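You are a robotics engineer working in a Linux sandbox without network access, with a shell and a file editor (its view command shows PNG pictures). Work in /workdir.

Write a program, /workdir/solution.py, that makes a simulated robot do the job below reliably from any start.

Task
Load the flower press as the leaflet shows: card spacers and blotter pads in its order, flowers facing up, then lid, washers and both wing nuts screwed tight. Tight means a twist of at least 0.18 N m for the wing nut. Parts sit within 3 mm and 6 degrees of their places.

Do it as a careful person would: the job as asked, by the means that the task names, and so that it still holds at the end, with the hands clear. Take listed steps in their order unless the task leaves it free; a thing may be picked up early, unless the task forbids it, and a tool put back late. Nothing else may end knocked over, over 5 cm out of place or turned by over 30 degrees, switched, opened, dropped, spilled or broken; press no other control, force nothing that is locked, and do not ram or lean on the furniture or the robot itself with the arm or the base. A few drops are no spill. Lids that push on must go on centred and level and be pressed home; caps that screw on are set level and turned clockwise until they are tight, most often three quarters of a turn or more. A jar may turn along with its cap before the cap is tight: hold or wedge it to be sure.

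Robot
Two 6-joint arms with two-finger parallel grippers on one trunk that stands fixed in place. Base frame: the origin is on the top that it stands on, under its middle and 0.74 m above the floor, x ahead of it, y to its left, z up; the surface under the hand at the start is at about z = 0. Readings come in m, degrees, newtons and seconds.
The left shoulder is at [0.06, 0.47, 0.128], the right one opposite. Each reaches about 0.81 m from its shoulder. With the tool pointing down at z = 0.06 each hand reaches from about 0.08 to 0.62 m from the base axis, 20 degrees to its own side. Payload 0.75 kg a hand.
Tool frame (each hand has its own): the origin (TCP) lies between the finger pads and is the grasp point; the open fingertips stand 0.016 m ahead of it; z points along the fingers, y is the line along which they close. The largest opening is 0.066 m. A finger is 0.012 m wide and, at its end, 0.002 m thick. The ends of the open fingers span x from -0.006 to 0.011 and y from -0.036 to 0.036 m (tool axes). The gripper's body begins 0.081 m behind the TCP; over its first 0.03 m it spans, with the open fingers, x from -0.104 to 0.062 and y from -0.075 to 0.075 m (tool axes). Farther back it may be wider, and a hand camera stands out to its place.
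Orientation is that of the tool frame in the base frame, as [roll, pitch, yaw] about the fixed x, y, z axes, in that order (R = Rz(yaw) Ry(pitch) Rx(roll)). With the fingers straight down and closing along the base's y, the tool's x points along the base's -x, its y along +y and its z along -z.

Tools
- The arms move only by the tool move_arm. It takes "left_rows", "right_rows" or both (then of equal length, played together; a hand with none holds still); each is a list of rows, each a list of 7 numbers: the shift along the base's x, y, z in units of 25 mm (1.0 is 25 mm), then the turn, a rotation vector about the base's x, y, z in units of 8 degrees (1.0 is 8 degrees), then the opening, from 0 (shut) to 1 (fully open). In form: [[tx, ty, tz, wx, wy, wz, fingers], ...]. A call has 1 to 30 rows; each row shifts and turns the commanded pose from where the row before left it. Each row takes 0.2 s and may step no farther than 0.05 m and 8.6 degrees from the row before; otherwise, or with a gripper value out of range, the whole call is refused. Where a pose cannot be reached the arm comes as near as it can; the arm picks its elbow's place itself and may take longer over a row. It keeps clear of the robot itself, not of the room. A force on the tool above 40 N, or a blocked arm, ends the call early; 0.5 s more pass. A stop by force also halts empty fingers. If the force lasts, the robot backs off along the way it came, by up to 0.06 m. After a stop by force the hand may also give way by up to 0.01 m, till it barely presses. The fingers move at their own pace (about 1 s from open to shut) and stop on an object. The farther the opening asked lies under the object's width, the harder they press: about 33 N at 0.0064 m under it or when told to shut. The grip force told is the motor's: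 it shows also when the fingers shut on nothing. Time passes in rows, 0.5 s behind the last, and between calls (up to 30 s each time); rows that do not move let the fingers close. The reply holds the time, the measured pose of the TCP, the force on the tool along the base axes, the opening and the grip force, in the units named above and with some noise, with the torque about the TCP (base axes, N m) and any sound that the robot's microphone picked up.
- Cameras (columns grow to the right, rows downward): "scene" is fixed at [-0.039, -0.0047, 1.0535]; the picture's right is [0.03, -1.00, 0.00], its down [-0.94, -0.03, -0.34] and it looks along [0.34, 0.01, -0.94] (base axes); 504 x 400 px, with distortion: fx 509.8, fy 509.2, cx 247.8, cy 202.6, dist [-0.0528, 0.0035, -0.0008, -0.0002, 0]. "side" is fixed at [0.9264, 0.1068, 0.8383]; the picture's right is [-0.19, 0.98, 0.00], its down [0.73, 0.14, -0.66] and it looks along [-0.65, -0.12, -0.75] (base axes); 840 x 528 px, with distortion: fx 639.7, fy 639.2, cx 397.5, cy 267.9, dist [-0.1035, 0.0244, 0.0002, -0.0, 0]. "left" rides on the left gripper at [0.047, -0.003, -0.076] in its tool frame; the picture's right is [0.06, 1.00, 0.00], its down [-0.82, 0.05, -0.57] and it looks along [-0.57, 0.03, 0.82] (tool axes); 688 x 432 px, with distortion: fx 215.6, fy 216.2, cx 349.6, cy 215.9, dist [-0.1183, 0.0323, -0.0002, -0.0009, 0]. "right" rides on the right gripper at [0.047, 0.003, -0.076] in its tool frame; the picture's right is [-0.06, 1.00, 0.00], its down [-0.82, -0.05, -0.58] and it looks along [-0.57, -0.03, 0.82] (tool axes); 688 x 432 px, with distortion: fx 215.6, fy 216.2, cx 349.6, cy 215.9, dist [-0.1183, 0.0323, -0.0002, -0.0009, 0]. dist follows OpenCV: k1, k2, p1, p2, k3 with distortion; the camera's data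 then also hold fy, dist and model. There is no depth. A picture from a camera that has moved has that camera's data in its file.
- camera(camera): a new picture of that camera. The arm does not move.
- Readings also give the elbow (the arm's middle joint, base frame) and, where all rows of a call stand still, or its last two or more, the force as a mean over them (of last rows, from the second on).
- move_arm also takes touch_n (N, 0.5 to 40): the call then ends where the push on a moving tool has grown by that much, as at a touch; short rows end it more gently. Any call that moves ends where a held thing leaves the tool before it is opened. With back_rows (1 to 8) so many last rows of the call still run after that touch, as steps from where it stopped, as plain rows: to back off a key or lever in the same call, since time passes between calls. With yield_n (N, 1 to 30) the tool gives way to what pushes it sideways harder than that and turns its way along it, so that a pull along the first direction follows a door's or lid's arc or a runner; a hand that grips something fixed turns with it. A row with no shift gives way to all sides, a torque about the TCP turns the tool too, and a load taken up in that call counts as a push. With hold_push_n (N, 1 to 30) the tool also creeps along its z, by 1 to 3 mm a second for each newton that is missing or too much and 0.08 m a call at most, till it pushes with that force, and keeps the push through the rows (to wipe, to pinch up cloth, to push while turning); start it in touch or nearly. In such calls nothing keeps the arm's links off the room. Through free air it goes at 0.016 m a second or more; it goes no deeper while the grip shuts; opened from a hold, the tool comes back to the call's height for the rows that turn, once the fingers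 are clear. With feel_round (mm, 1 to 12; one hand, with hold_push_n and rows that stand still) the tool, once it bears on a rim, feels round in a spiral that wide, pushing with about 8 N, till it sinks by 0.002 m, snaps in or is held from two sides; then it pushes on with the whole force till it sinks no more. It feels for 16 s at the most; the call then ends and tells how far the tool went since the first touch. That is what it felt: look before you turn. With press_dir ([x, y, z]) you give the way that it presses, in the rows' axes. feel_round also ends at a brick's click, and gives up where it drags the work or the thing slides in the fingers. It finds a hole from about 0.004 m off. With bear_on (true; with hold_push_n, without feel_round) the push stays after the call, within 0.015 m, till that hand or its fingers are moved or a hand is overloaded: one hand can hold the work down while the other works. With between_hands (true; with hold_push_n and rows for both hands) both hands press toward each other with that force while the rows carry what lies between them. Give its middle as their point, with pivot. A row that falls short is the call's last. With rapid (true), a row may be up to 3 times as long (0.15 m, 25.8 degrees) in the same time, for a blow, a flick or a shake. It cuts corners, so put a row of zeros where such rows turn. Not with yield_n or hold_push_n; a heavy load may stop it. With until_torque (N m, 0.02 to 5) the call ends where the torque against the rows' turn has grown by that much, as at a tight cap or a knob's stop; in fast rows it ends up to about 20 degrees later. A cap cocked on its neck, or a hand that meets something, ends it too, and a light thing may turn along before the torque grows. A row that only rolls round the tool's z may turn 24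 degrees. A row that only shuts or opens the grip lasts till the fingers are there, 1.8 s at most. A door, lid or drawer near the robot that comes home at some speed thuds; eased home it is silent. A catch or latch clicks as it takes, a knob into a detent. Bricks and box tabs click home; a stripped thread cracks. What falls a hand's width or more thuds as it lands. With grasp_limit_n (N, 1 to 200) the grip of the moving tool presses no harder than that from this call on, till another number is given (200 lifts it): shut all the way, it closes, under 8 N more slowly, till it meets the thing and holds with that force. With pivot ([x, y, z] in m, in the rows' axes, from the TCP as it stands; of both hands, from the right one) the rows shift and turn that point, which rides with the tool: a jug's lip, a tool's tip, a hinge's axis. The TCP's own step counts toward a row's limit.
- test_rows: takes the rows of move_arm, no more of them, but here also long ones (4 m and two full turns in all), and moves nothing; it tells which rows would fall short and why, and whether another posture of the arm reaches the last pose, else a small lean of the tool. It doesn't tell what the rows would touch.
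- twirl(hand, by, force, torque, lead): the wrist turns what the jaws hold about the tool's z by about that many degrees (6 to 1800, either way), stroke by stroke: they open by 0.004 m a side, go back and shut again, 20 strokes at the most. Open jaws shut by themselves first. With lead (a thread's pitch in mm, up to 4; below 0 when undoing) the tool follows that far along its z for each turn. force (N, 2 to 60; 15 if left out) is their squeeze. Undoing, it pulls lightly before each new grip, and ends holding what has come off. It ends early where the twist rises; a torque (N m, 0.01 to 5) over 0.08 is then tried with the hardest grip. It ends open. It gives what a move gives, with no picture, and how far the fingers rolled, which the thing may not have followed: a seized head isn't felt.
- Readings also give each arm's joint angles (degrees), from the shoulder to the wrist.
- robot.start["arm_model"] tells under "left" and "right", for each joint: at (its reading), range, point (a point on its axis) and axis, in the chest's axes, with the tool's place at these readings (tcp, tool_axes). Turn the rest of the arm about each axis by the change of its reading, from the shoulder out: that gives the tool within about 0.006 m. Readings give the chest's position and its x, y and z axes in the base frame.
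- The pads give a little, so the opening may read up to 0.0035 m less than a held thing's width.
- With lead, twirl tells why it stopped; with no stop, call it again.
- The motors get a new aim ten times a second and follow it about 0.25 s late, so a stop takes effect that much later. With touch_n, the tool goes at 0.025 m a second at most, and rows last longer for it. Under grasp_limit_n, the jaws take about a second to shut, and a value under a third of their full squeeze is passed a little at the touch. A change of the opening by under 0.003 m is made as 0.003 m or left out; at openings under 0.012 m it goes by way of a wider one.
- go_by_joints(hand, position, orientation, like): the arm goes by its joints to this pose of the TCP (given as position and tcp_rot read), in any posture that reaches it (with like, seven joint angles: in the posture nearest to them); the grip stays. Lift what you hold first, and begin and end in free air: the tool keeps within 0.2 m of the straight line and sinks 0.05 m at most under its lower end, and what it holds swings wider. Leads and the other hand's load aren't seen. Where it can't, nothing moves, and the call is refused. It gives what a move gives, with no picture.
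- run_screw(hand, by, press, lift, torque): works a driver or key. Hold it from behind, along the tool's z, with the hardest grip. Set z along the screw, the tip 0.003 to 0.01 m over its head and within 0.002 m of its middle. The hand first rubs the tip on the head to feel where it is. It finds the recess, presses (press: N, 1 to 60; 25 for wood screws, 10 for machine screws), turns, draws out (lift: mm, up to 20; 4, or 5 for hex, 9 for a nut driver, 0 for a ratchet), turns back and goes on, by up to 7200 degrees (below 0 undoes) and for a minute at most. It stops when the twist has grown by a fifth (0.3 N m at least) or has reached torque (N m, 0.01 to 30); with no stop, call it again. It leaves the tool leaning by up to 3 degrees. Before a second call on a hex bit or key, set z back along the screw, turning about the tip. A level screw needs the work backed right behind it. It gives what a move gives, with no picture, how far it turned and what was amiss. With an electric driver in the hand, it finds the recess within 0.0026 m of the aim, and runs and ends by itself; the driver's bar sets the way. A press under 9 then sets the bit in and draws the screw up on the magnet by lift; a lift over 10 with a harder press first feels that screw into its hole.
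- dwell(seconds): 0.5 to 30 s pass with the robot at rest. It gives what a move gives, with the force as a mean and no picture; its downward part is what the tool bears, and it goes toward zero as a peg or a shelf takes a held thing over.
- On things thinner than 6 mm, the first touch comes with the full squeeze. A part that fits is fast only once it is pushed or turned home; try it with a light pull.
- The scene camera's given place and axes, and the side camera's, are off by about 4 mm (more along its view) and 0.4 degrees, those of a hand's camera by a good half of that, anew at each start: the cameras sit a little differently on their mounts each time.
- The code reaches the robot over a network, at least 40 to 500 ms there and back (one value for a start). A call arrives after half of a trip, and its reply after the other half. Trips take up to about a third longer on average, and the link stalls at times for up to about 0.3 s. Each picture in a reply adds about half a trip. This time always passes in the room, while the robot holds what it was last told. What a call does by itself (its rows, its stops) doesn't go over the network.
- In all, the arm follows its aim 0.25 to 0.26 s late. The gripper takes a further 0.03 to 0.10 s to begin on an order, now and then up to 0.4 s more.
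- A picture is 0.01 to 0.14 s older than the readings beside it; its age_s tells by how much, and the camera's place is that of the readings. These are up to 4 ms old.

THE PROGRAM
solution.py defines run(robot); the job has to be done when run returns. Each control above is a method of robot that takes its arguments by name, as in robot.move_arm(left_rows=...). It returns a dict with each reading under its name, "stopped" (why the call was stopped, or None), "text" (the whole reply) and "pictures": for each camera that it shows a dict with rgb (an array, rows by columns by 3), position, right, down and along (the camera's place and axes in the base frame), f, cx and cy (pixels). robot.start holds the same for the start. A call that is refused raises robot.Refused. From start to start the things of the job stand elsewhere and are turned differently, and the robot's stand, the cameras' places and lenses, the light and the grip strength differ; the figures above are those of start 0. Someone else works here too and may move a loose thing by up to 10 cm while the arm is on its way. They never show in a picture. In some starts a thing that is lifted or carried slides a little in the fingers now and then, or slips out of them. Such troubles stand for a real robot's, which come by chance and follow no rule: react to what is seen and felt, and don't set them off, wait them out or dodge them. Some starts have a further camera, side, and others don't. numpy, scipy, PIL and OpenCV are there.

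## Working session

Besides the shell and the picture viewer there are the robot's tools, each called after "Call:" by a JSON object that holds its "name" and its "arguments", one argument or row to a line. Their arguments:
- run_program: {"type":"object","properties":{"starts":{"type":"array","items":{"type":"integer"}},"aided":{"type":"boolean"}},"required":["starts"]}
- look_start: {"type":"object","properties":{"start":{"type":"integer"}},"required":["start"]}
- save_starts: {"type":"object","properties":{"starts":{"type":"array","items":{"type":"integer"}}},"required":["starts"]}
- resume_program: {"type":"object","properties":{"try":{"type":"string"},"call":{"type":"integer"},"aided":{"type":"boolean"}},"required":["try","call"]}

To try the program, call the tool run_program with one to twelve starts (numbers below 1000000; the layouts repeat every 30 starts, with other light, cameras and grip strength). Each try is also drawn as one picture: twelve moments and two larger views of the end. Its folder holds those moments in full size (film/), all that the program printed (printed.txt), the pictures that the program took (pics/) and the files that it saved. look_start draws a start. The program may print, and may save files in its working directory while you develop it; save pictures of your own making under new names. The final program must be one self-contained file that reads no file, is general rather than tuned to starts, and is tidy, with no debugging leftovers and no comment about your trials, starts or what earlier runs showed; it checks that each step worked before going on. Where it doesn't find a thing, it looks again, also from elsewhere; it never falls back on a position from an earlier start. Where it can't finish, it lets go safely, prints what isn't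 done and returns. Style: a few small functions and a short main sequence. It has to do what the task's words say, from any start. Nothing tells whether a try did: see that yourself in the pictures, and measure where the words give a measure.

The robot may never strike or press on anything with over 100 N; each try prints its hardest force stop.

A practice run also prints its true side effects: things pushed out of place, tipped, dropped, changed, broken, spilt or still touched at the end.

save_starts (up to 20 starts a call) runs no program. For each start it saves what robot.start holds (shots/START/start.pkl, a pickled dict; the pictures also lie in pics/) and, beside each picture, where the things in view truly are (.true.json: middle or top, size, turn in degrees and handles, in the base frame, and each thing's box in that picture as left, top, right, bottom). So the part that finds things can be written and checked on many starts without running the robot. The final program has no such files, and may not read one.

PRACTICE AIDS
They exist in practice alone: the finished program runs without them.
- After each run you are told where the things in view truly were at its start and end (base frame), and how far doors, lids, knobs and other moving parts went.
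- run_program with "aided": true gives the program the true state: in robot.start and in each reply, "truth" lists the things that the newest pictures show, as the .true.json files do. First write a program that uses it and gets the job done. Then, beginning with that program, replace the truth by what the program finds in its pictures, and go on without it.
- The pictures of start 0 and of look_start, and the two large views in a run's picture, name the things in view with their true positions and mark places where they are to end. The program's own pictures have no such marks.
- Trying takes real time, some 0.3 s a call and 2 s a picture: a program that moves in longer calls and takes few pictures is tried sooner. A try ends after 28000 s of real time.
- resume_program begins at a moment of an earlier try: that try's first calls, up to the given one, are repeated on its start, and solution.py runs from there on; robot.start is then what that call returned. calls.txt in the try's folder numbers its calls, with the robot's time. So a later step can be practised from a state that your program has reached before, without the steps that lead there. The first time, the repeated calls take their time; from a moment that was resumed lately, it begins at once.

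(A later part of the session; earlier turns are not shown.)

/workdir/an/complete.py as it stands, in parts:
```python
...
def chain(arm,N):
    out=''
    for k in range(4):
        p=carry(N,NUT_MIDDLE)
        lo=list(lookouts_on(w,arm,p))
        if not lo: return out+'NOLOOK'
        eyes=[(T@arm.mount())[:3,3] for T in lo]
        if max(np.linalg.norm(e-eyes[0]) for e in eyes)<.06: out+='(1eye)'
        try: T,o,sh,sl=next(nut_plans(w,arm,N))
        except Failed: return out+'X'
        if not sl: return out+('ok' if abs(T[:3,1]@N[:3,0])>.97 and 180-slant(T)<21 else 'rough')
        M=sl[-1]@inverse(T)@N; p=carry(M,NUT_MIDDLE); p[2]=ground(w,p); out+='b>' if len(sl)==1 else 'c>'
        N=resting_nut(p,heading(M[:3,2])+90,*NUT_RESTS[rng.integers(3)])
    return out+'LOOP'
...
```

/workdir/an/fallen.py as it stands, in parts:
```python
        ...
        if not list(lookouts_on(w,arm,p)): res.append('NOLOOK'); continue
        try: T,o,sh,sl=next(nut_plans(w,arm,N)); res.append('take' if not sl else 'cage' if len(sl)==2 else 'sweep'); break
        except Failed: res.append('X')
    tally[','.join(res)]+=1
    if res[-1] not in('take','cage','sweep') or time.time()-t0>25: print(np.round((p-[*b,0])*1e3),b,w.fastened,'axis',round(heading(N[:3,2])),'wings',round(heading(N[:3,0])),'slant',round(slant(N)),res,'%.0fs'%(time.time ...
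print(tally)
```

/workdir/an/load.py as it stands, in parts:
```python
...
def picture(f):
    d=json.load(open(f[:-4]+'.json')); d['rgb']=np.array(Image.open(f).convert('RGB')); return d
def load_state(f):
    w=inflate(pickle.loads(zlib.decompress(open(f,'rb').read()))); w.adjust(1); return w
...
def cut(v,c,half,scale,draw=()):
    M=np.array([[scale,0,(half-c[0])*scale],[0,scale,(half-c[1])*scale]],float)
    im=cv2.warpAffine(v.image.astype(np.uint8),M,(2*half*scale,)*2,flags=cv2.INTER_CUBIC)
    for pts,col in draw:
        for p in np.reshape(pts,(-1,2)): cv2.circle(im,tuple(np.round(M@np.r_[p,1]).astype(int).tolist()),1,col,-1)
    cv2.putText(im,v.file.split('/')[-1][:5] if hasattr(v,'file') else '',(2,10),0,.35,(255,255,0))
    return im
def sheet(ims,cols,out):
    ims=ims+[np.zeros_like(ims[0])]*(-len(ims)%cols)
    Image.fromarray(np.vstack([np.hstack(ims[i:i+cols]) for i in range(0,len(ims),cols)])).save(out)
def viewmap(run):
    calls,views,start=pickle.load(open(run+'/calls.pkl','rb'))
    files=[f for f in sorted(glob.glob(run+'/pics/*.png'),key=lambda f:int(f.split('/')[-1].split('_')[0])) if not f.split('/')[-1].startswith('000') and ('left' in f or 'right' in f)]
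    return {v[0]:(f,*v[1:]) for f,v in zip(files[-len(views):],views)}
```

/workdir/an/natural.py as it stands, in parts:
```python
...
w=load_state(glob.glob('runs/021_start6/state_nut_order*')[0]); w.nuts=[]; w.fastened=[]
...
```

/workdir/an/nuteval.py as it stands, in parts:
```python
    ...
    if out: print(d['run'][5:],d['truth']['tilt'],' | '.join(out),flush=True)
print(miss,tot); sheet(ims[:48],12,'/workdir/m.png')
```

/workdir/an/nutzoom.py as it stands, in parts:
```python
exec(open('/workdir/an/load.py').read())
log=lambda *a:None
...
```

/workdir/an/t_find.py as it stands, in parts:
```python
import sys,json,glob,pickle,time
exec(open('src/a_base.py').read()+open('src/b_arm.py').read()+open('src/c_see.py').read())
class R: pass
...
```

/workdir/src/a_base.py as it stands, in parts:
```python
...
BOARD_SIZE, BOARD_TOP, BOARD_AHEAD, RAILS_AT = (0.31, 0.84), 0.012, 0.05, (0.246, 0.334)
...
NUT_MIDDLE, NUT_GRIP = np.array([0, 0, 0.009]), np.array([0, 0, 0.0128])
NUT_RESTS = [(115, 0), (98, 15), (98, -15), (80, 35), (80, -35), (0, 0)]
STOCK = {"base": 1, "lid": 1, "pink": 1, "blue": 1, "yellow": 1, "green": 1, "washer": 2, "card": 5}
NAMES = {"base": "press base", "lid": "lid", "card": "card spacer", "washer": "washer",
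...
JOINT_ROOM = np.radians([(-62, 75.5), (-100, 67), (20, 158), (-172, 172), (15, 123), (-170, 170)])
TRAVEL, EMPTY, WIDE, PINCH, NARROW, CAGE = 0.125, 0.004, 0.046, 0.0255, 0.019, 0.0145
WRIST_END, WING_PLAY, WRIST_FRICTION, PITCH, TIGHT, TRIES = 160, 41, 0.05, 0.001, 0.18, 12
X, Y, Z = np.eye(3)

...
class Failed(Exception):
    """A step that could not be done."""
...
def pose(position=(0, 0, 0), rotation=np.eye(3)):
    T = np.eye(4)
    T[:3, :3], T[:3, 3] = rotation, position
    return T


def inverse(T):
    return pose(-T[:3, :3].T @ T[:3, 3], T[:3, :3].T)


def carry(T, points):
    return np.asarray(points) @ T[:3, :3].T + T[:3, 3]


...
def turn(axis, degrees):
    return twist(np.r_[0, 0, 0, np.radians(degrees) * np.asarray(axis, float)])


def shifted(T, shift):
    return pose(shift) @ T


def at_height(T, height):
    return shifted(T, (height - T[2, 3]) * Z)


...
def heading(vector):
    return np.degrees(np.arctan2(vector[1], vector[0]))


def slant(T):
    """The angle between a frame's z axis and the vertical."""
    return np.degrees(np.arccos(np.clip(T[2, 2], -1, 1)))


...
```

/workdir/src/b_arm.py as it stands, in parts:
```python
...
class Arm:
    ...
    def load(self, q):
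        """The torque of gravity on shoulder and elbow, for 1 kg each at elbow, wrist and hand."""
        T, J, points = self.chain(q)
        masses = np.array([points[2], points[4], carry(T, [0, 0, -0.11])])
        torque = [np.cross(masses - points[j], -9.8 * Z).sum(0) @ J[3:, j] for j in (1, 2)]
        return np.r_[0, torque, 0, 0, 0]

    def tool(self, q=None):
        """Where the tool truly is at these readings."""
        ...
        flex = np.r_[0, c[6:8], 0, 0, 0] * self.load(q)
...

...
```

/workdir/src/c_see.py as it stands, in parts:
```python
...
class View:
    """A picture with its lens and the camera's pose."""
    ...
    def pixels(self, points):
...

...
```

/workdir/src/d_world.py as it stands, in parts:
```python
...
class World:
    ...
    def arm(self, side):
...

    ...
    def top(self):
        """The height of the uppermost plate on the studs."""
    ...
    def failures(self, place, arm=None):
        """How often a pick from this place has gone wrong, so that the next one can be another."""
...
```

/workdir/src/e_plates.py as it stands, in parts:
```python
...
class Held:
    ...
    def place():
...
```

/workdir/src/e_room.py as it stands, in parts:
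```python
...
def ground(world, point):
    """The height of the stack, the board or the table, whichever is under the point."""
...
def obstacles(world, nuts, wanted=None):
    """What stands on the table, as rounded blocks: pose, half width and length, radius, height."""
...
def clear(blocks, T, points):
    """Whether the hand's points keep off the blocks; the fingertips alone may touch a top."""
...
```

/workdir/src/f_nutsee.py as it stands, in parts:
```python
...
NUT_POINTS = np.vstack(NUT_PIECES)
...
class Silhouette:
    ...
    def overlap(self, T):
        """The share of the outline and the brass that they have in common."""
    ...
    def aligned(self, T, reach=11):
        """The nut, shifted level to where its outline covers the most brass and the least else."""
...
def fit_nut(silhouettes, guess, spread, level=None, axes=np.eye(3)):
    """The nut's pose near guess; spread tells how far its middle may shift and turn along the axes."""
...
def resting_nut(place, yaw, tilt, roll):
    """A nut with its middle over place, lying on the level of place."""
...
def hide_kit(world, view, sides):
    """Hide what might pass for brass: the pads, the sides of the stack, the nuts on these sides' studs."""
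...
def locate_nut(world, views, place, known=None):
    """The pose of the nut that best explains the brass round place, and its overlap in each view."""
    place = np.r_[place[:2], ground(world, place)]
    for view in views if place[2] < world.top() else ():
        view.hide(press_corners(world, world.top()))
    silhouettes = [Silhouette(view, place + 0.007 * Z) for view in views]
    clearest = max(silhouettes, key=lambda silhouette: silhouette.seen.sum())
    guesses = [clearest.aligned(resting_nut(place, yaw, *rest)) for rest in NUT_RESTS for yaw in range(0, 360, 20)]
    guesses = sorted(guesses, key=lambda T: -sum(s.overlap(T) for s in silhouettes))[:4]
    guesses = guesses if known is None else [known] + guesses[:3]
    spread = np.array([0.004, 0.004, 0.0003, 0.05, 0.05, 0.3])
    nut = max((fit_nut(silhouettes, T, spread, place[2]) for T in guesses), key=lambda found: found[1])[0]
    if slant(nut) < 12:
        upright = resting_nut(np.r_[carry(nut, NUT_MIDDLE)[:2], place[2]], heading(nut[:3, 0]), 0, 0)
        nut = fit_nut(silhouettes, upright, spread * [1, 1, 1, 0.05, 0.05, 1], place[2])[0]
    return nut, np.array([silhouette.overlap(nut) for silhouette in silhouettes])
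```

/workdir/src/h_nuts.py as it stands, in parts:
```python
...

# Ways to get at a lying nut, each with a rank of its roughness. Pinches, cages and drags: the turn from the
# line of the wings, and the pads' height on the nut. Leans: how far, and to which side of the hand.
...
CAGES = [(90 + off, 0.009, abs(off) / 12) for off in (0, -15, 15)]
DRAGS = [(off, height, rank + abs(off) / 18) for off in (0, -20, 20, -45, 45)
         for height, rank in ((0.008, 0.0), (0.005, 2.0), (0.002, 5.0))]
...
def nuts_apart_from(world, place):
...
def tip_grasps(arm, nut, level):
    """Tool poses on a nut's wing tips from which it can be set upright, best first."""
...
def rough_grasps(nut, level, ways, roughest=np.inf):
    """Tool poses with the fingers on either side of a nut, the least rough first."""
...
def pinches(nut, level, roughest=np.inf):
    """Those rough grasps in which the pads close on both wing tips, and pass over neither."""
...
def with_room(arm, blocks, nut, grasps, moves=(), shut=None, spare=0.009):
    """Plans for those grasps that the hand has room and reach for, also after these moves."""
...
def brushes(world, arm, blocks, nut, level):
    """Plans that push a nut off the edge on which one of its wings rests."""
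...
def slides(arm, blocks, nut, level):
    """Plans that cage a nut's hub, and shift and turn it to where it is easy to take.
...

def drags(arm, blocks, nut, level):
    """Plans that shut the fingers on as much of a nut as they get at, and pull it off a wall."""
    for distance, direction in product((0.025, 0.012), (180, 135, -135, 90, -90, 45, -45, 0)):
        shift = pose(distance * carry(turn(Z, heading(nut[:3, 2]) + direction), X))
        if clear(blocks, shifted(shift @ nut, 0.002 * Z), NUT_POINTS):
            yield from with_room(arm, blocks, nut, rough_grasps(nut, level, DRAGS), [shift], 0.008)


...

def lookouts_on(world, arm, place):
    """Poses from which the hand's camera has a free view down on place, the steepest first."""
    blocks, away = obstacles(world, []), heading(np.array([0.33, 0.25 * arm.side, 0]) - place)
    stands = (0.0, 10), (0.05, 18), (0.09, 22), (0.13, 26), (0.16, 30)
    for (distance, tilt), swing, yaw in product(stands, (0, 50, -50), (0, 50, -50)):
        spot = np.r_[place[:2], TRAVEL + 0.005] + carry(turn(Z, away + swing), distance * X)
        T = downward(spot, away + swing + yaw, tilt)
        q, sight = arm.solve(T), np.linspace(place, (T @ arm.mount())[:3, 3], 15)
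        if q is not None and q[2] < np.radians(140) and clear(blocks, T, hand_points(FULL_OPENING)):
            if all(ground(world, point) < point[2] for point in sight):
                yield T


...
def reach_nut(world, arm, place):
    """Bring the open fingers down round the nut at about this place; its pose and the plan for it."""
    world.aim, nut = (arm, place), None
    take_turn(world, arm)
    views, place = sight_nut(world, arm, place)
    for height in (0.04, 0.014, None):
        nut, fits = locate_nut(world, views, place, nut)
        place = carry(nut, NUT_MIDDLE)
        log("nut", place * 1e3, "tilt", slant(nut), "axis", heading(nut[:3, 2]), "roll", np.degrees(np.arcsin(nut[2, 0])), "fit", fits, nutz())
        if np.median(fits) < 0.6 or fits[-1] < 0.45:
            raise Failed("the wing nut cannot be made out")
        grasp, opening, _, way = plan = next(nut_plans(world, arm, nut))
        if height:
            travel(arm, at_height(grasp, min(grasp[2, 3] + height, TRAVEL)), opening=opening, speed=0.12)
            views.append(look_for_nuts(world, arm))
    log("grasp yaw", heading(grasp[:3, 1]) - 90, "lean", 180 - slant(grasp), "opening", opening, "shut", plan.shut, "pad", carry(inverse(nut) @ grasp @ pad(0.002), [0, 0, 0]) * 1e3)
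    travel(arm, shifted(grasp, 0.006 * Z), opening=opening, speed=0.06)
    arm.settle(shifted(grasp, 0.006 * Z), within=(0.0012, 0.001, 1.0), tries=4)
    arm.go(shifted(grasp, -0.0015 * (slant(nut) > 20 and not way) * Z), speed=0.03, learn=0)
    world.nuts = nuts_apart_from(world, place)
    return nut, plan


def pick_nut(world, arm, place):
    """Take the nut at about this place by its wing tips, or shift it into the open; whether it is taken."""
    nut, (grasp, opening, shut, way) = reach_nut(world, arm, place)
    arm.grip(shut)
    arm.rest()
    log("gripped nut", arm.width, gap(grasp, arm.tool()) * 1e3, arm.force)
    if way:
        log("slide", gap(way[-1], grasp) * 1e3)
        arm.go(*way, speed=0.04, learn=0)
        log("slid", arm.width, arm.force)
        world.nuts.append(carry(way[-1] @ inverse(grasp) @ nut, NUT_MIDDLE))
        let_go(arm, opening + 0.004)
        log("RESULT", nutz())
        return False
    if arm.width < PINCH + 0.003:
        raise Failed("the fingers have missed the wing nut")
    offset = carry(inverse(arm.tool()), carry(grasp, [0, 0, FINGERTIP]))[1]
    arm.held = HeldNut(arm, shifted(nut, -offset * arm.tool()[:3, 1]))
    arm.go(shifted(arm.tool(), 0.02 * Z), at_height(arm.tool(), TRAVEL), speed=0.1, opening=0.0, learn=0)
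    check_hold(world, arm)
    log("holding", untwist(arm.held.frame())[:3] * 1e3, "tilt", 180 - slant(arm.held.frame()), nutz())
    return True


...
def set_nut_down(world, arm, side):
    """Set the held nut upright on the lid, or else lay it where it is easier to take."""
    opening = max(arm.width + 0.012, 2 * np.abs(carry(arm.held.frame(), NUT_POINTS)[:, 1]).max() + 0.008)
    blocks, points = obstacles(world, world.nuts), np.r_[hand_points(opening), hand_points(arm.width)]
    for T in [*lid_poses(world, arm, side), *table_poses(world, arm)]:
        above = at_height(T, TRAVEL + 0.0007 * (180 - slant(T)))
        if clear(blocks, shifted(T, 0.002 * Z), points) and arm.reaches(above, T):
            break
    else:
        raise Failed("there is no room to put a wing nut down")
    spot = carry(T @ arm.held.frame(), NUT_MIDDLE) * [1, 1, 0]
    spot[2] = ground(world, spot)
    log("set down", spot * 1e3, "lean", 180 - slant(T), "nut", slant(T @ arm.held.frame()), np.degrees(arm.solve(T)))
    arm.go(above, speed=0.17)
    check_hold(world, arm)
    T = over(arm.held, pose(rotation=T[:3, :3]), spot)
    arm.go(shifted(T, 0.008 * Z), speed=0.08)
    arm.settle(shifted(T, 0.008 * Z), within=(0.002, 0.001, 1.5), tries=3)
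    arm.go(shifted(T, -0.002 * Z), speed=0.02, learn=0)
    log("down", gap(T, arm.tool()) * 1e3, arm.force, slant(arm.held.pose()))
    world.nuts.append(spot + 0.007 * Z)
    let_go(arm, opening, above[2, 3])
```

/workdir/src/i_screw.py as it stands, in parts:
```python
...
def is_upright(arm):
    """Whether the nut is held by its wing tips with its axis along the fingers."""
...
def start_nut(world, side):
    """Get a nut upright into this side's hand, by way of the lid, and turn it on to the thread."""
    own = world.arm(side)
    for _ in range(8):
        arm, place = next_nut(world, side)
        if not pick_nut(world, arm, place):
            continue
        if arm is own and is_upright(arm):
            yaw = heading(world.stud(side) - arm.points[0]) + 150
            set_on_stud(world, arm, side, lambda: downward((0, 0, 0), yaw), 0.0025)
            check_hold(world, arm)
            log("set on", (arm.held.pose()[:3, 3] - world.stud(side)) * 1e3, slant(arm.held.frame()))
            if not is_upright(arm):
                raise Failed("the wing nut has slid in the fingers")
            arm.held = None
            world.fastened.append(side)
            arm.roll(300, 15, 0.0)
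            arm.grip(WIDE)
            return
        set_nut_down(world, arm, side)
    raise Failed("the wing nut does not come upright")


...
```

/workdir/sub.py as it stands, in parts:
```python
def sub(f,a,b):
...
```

```bash
cd /workdir && python3 - <<'E'
from sub import *
f="src/h_nuts.py"
s=open(f).read()
a=s.index("def drags("); b=s.index("def lookouts_on(")
s=s[:a]+'''def carries(world, arm, blocks, nut, level):
    """Plans that shut the fingers on as much of a nut as they get at, and carry it low to the open board."""
    start = np.r_[carry(nut, NUT_MIDDLE)[:2], level]
    for x, y in ((-0.04, 0.16), (0.03, 0.195)):
        spot = carry(at_height(world.studs.pose, BOARD_TOP + 0.001), [x, y * arm.side, 0])
        if level < world.top() and all(np.linalg.norm(other - spot) > 0.05 for other in (start, *world.nuts)):
            way = [np.r_[point[:2], 0.03] for point in np.linspace(start, spot, 6)] + [spot]
            moves = [pose(point - start) for point in way]
            yield from with_room(arm, blocks, nut, rough_grasps(nut, level, GRABS), moves, GRAB)


def drags(arm, blocks, nut, level):
    """Plans that shut the fingers on as much of a nut as they get at, and pull it off a wall."""
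    for distance, direction in product((0.025, 0.012), (0, 45, -45, 90, -90, 135, -135, 180)):
        shift = pose(distance * carry(turn(Z, (45 + direction) * arm.side), X))
        if clear(blocks, shifted(shift @ nut, 0.002 * Z), NUT_POINTS):
            yield from with_room(arm, blocks, nut, rough_grasps(nut, level, GRABS), [shift], GRAB)


def nut_plans(world, arm, nut, anyhow=False):
    """What the hand can do with a nut, best first: take it by its wing tips if it can, else shift it."""
    middle = carry(nut, NUT_MIDDLE)
    blocks, level = obstacles(world, nuts_apart_from(world, middle)), ground(world, middle)
    if not anyhow:
        yield from brushes(world, arm, blocks, nut, level)
        yield from with_room(arm, blocks, nut, tip_grasps(arm, nut, level), shut=PINCH)
        yield from with_room(arm, blocks, nut, pinches(nut, level, 1.6), shut=PINCH)
    yield from carries(world, arm, blocks, nut, level)
    yield from slides(arm, blocks, nut, level)
    yield from with_room(arm, blocks, nut, pinches(nut, level), shut=PINCH)
    yield from drags(arm, blocks, nut, level)
    raise Failed("there is no room to grasp a wing nut")


'''+s[b:]
s=s.replace("DRAGS = [","GRABS = [").replace("Pinches, cages and drags:","Pinches, cages and grabs:")
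open(f,"w").write(s)
sub(f,'''        if np.median(fits) < 0.6 or fits[-1] < 0.45:
            raise Failed("the wing nut cannot be made out")
        grasp, opening, _, way = plan = next(nut_plans(world, arm, nut))
''','''        unsure, failures = np.median(fits) < 0.6 or fits[-1] < 0.45, world.failures(place)
        if unsure and (fits.max() < 0.7 or not failures):
            raise Failed("the wing nut cannot be made out")
        grasp, opening, _, way = plan = next(nut_plans(world, arm, nut, unsure or failures % 4 == 3))
''')
sub(f,'''    if way:
        log("slide"''','''    if arm.width < (GRAB + 0.0015 if way else PINCH + 0.003):
        raise Failed("the fingers have missed the wing nut")
    if way:
        log("slide"''')
sub(f,'''    if arm.width < PINCH + 0.003:
        raise Failed("the fingers have missed the wing nut")
    offset''','''    offset''')
sub(f,"world.nuts.append(carry(way[-1] @ inverse(grasp) @ nut, NUT_MIDDLE))","world.nuts.append(carry(arm.tool() @ inverse(grasp) @ nut, NUT_MIDDLE))")
sub(f,'''    world.nuts.append(spot + 0.007 * Z)
''','''    world.nuts.append(spot + 0.007 * Z)
    world.mishaps.clear()
''')
sub("src/i_screw.py",'''        if arm is own and is_upright(arm):
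''','''        if arm is own and is_upright(arm):
            world.aim = None
''')
sub("src/a_base.py","TRAVEL, EMPTY, WIDE, PINCH, NARROW, CAGE = 0.125, 0.004, 0.046, 0.0255, 0.019, 0.0145","TRAVEL, EMPTY, WIDE, PINCH, NARROW, CAGE, GRAB = 0.125, 0.004, 0.046, 0.0255, 0.019, 0.0145, 0.008")
sub("src/a_base.py","0.001, 0.18, 12\n","0.001, 0.18, 16\n")
sub("src/a_base.py","STOCK = {","NUT_PROPPED = list(product((60, 90, 125, 150), (0, 30, -30, 60, -60, 90)))\nSTOCK = {")
f="src/f_nutsee.py"
s=open(f).read()
a=s.index("    guesses = [clearest.aligned(resting_nut"); b=s.index("    if slant(nut) < 12:")
s=s[:a]+'''    spread = np.array([0.004, 0.004, 0.0003, 0.05, 0.05, 0.3])

    def search(rests, first):
        guesses = [clearest.aligned(resting_nut(place, yaw, *rest)) for rest in rests for yaw in range(0, 360, 20)]
        guesses = first + sorted(guesses, key=lambda T: -sum(s.overlap(T) for s in silhouettes))
        return max((fit_nut(silhouettes, T, spread, place[2]) for T in guesses[:4]), key=lambda found: found[1])

    nut, fit = search(NUT_RESTS, [] if known is None else [known])
    if fit < 0.72:
        propped, propped_fit = search(NUT_PROPPED, [])
        nut = propped if propped_fit > fit + 0.08 else nut
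'''+s[b:]
open(f,"w").write(s)
E
python3 build.py dev/full.py
sed -i "s/'cage' if len(sl)==2 else 'sweep'/'cage' if len(sl)==2 else 'carry' if len(sl)>2 else 'drag'/; s/('take','cage','sweep')/('take','cage','carry','drag')/" an/fallen.py
sed -i "s/out+='b>' if len(sl)==1 else 'c>'/out+='C>' if len(sl)>2 else 'c>' if len(sl)==2 else 'd>' if sh==GRAB else 'b>'/; s/else 'rough')/else 'ok')/" an/complete.py
cat > an/relocate.py <<'E'
exec(open('/workdir/an/load.py').read())
log=lambda *a:None
run,state,ns,xyz=sys.argv[1:5]; w=load_state(glob.glob(f'runs/{run}/state_{state}*')[0]); m=viewmap('runs/'+run); views=[]
for n in map(int,ns.split(',')):
    f,name,q,P,b=m[n]; a=[a for a in w.arms if a.name==name][0]; a.q=q; v=View(picture(f),a); v.pose=P; v.file=f; hide_kit(w,v,[]); views.append(v)
t=time.time(); N,fits=locate_nut(w,views,np.array(eval(xyz)))
print(carry(N,NUT_MIDDLE)*1e3,slant(N),heading(N[:3,0]),np.degrees(np.arcsin(N[2,0])),fits,time.time()-t)
sheet([cut(v,v.pixels(carry(N,NUT_MIDDLE)),36,4,[(v.pixels(carry(N,NUT_POINTS)),(255,0,0))]) for v in views],2,'/workdir/m.png')
E
grep -n "^\[54[0-9] .*nuts" runs/033_start317/log.txt | cut -c1-100; python3 an/relocate.py 033_start317 fasten_nut 545,548 .17,-.157,.01
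(timeout 500 python3 an/fallen.py 2 100 > /tmp/f1.txt 2>&1 &) ; timeout 500 python3 an/complete.py 2 7 9 15 16 17 21 25 27 28; cat /tmp/f1.txt
```

```text
187:[542 820] nuts [array([156.31,  25.65,   7.  ]), array([ 168.39, -161.67,    7.  ])]
188:[545 824] nuts [array([156.31,  25.65,   7.  ]), array([ 165.9 , -155.51,    7.  ])]
189:[548 828] nuts [array([ 171.39, -160.2 ,    7.  ]), array([157.97,  25.65,   7.  ])]
[ 170.44 -158.05   15.64] 145.94450467271065 33.034713142135644 33.8712870402748 [0.9  0.87] 2.1746981143951416
2 [0.285, -0.086] 96.0 115 r:C>ok | r:C>ok | r:C>ok
2 [0.206, -0.405] -121.0 98 r:C>ok | r:C>ok | r:C>ok
7 [0.21, 0.293] -5.0 85 l:c>ok | l:c>ok | l:c>ok
9 [0.208, -0.121] 145.0 91 r:C>ok | r:C>ok | r:C>ok
15 [0.219, -0.136] 33.0 74 r:b>C>ok | r:b>C>ok | r:b>C>ok
16 [0.152, 0.1] 2.0 98 l:C>ok | l:C>ok | l:C>ok
17 [0.147, 0.051] -172.0 98 l:C>ok | l:C>ok | l:C>ok
21 [0.218, 0.053] 153.0 78 l:b>ok | l:b>ok | l:b>ok
25 [0.219, 0.071] 155.0 115 l:C>ok | l:C>ok | l:C>ok
25 [0.161, -0.059] 140.0 84 r:C>ok | r:b>C>ok | r:b>ok
27 [0.15, 0.293] 130.0 98 l:C>ok | l:C>ok | l:C>ok
[ 38. -63.  21.] [np.float64(0.33), np.float64(0.045)] [] axis 0 wings 80 slant 0 ['X', 'X'] 17s
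Counter({'take': 72, 'carry': 24, 'cage': 2, 'drag': 1, 'X,X': 1})
```

```bash
cd /workdir && ls && wc -l src/*.py && cat build.py && ls runs | tail -20 && cat dev/full.py && cat dev/common.py
```

```text
an
build.py
crop.py
dev
exp_fr.py
m.png
mm.py
mont.py
pics
runs
shots
solution.py
src
src_bak_ctx4
src_bak_ctx6
src_bak_ctx7
src_bak_ctx8
start0
sub.py
t.py
tab.py
v
  156 src/a_base.py
  241 src/b_arm.py
  327 src/c_see.py
  229 src/d_world.py
  225 src/e_plates.py
   57 src/e_room.py
  155 src/f_nutsee.py
   86 src/g_washers.py
  341 src/h_nuts.py
  123 src/i_screw.py
   68 src/z_main.py
 2008 total
import sys, glob, base64, re
s = "".join(open(f).read() for f in sorted(glob.glob("/workdir/src/*.py")))
if len(sys.argv) > 1:
    s += open("/workdir/dev/common.py").read() + "\n" + open(sys.argv[1]).read()
if len(sys.argv) > 2:
    s += "\nSTATE = %r\nSTATE_N = %s\n" % (base64.b64encode(open(sys.argv[2], "rb").read()).decode(), re.findall(r"(\d+)\.pkl", sys.argv[2])[0])
compile(s, "solution.py", "exec")
open("/workdir/solution.py", "w").write(s)
030_start258
030_start259
030_start263
030_start266
030_start268
030_start269
031_start225
032_start225
033_start302
033_start303
033_start307
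033_start309
033_start311
033_start314
033_start315
033_start316
033_start317
033_start321
033_start325
033_start327
def main(robot):
    job(robot)

# ---- development only
import pickle, time, base64, zlib, traceback
np.set_printoptions(precision=2, suppress=True, linewidth=200)
NOW = {"log": [], "t": 0.0, "truth": {}, "n": 0}
def log(*a):
    NOW.setdefault("log", []).append(" ".join(map(str, ["[%d %.0f]" % (NOW["n"], NOW["t"]), *[("%.4g" % x if isinstance(x, float) else x) for x in a]])))
class Spy:
    def __init__(self, robot):
        self.robot, self.start, self.Refused, self.calls = robot, robot.start, robot.Refused, []
        NOW["truth"] = robot.start.get("truth")
    def __getattr__(self, name):
        def call(**k):
            r = getattr(self.robot, name)(**k)
            NOW["n"] += 1
            NOW["t"] = r.get("time", NOW["t"])
            if r.get("truth"): NOW["truth"] = r["truth"]
            if r["stopped"]: log("STOP", name, r["stopped"])
            for key in r:
                if "sound" in key or "heard" in key: log("SOUND", r[key])
            NOW["reply"] = r
            self.calls.append((name, k, {a: b for a, b in r.items() if a != "pictures"}))
            return r
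        return call
def truth(name):
    return [t for t in NOW["truth"] or [] if t["name"] == name]
def compare(world):
    out = []
    for p in world.present:
        c = carry(p.pose, [0, 0, -p.thickness / 2])
        ts = [t for t in NOW["all"] if t["name"] != "flower press board"]
        t = min(ts, key=lambda t: np.linalg.norm(np.array(t["centre"][:2]) - c[:2]))
        out.append("%s%s" % (p.kind[:2], np.round((c - t["centre"]) * 1e3, 1)[:2]))
    log(len(out), " ".join(out))
def checkpoint(world, name):
    robots = world.robot
    world.robot = None
    for a in world.arms: a.robot = None
    classes = lambda o: o
    try:
        open("state_%s_%d.pkl" % (name, NOW["n"]), "wb").write(zlib.compress(pickle.dumps(flatten(world))))
    finally:
        world.robot = robots
        for a in world.arms: a.robot = robots
def flatten(o, memo=None):
    memo = {} if memo is None else memo
    if type(o).__module__ not in ("builtins", "numpy") and hasattr(o, "__dict__") and not isinstance(o, np.ndarray):
        if id(o) not in memo:
            memo[id(o)] = d = {"__c": type(o).__name__}
            d.update({k: flatten(v, memo) for k, v in o.__dict__.items() if k not in ("found", "residuals", "covariance")})
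        return memo[id(o)]
    if isinstance(o, (list, tuple)): return type(o)(flatten(x, memo) for x in o)
    return o
def inflate(o, memo=None):
    memo = {} if memo is None else memo
    if isinstance(o, dict) and "__c" in o:
        if id(o) not in memo:
            c = globals()[o["__c"]]
            memo[id(o)] = x = c.__new__(c)
            x.__dict__.update({k: inflate(v, memo) for k, v in o.items() if k != "__c"})
        return memo[id(o)]
    if isinstance(o, (list, tuple)): return type(o)(inflate(x, memo) for x in o)
    return o
def restore(robot):
    world = inflate(pickle.loads(zlib.decompress(base64.b64decode(STATE))))
    world.robot = robot
    for a in world.arms: a.robot = robot
    world.adjust(1)
    for a in world.arms: a.__dict__.setdefault("grey", None)
    world.__dict__.setdefault("mishaps", []); world.aim = None
    world.__dict__.setdefault("tightened", []); world.__dict__.setdefault("nuts", []); world.__dict__.setdefault("fastened", [])
    NOW["n"] = STATE_N
    return world
_look = World.look
def look(self, arm, search=False, **k):
    t = time.process_time()
    view = _look(self, arm, search, **k)
    NOW.setdefault("views", []).append((NOW["n"], arm.name, view.q, view.pose, view.board))
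    if VERBOSE: log("look", arm.name, " ".join("%s:%.2f/%.0f" % (p.kind[:2], s.matched, s.misfit) for p, s in view.seen.items()), "%.1fs" % (time.process_time() - t))
    return view
World.look = look
VERBOSE = False
_persist = persist
def persist(world, step, *a):
    if step.__name__ != "stack_plate" or a[0] in ("yellow", "lid") or len(world.stack) == 1: checkpoint(world, step.__name__ + "_".join(map(str, a)))
    log("STEP", step.__name__, a)
    NOW["world"] = world
    if world.stack and NOW["truth"]:
        b = truth("press base")
        if b: log("studs-base", (world.studs.pose[:2, 3] - b[0]["centre"][:2]) * 1e3, len(world.present), "cal", max(np.abs(x.calibration / Arm.SIGMA).max() for x in world.arms))
    return _persist(world, step, *a)
job = run
def run(robot):
    robot = Spy(robot)
    NOW["all"] = NOW["truth"]
    try:
        main(robot)
    except Exception:
        log(traceback.format_exc()); print(traceback.format_exc().splitlines()[-1])
    open("log.txt", "w").write("\n".join(NOW["log"]) + "\n")
    pickle.dump((robot.calls, NOW.get("views"), {k: v for k, v in robot.start.items() if k != "pictures"}), open("calls.pkl", "wb"))
def nutz():
    return [(x["centre"], x["yaw"], x["tilt"]) for x in truth("wing nut")]
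```

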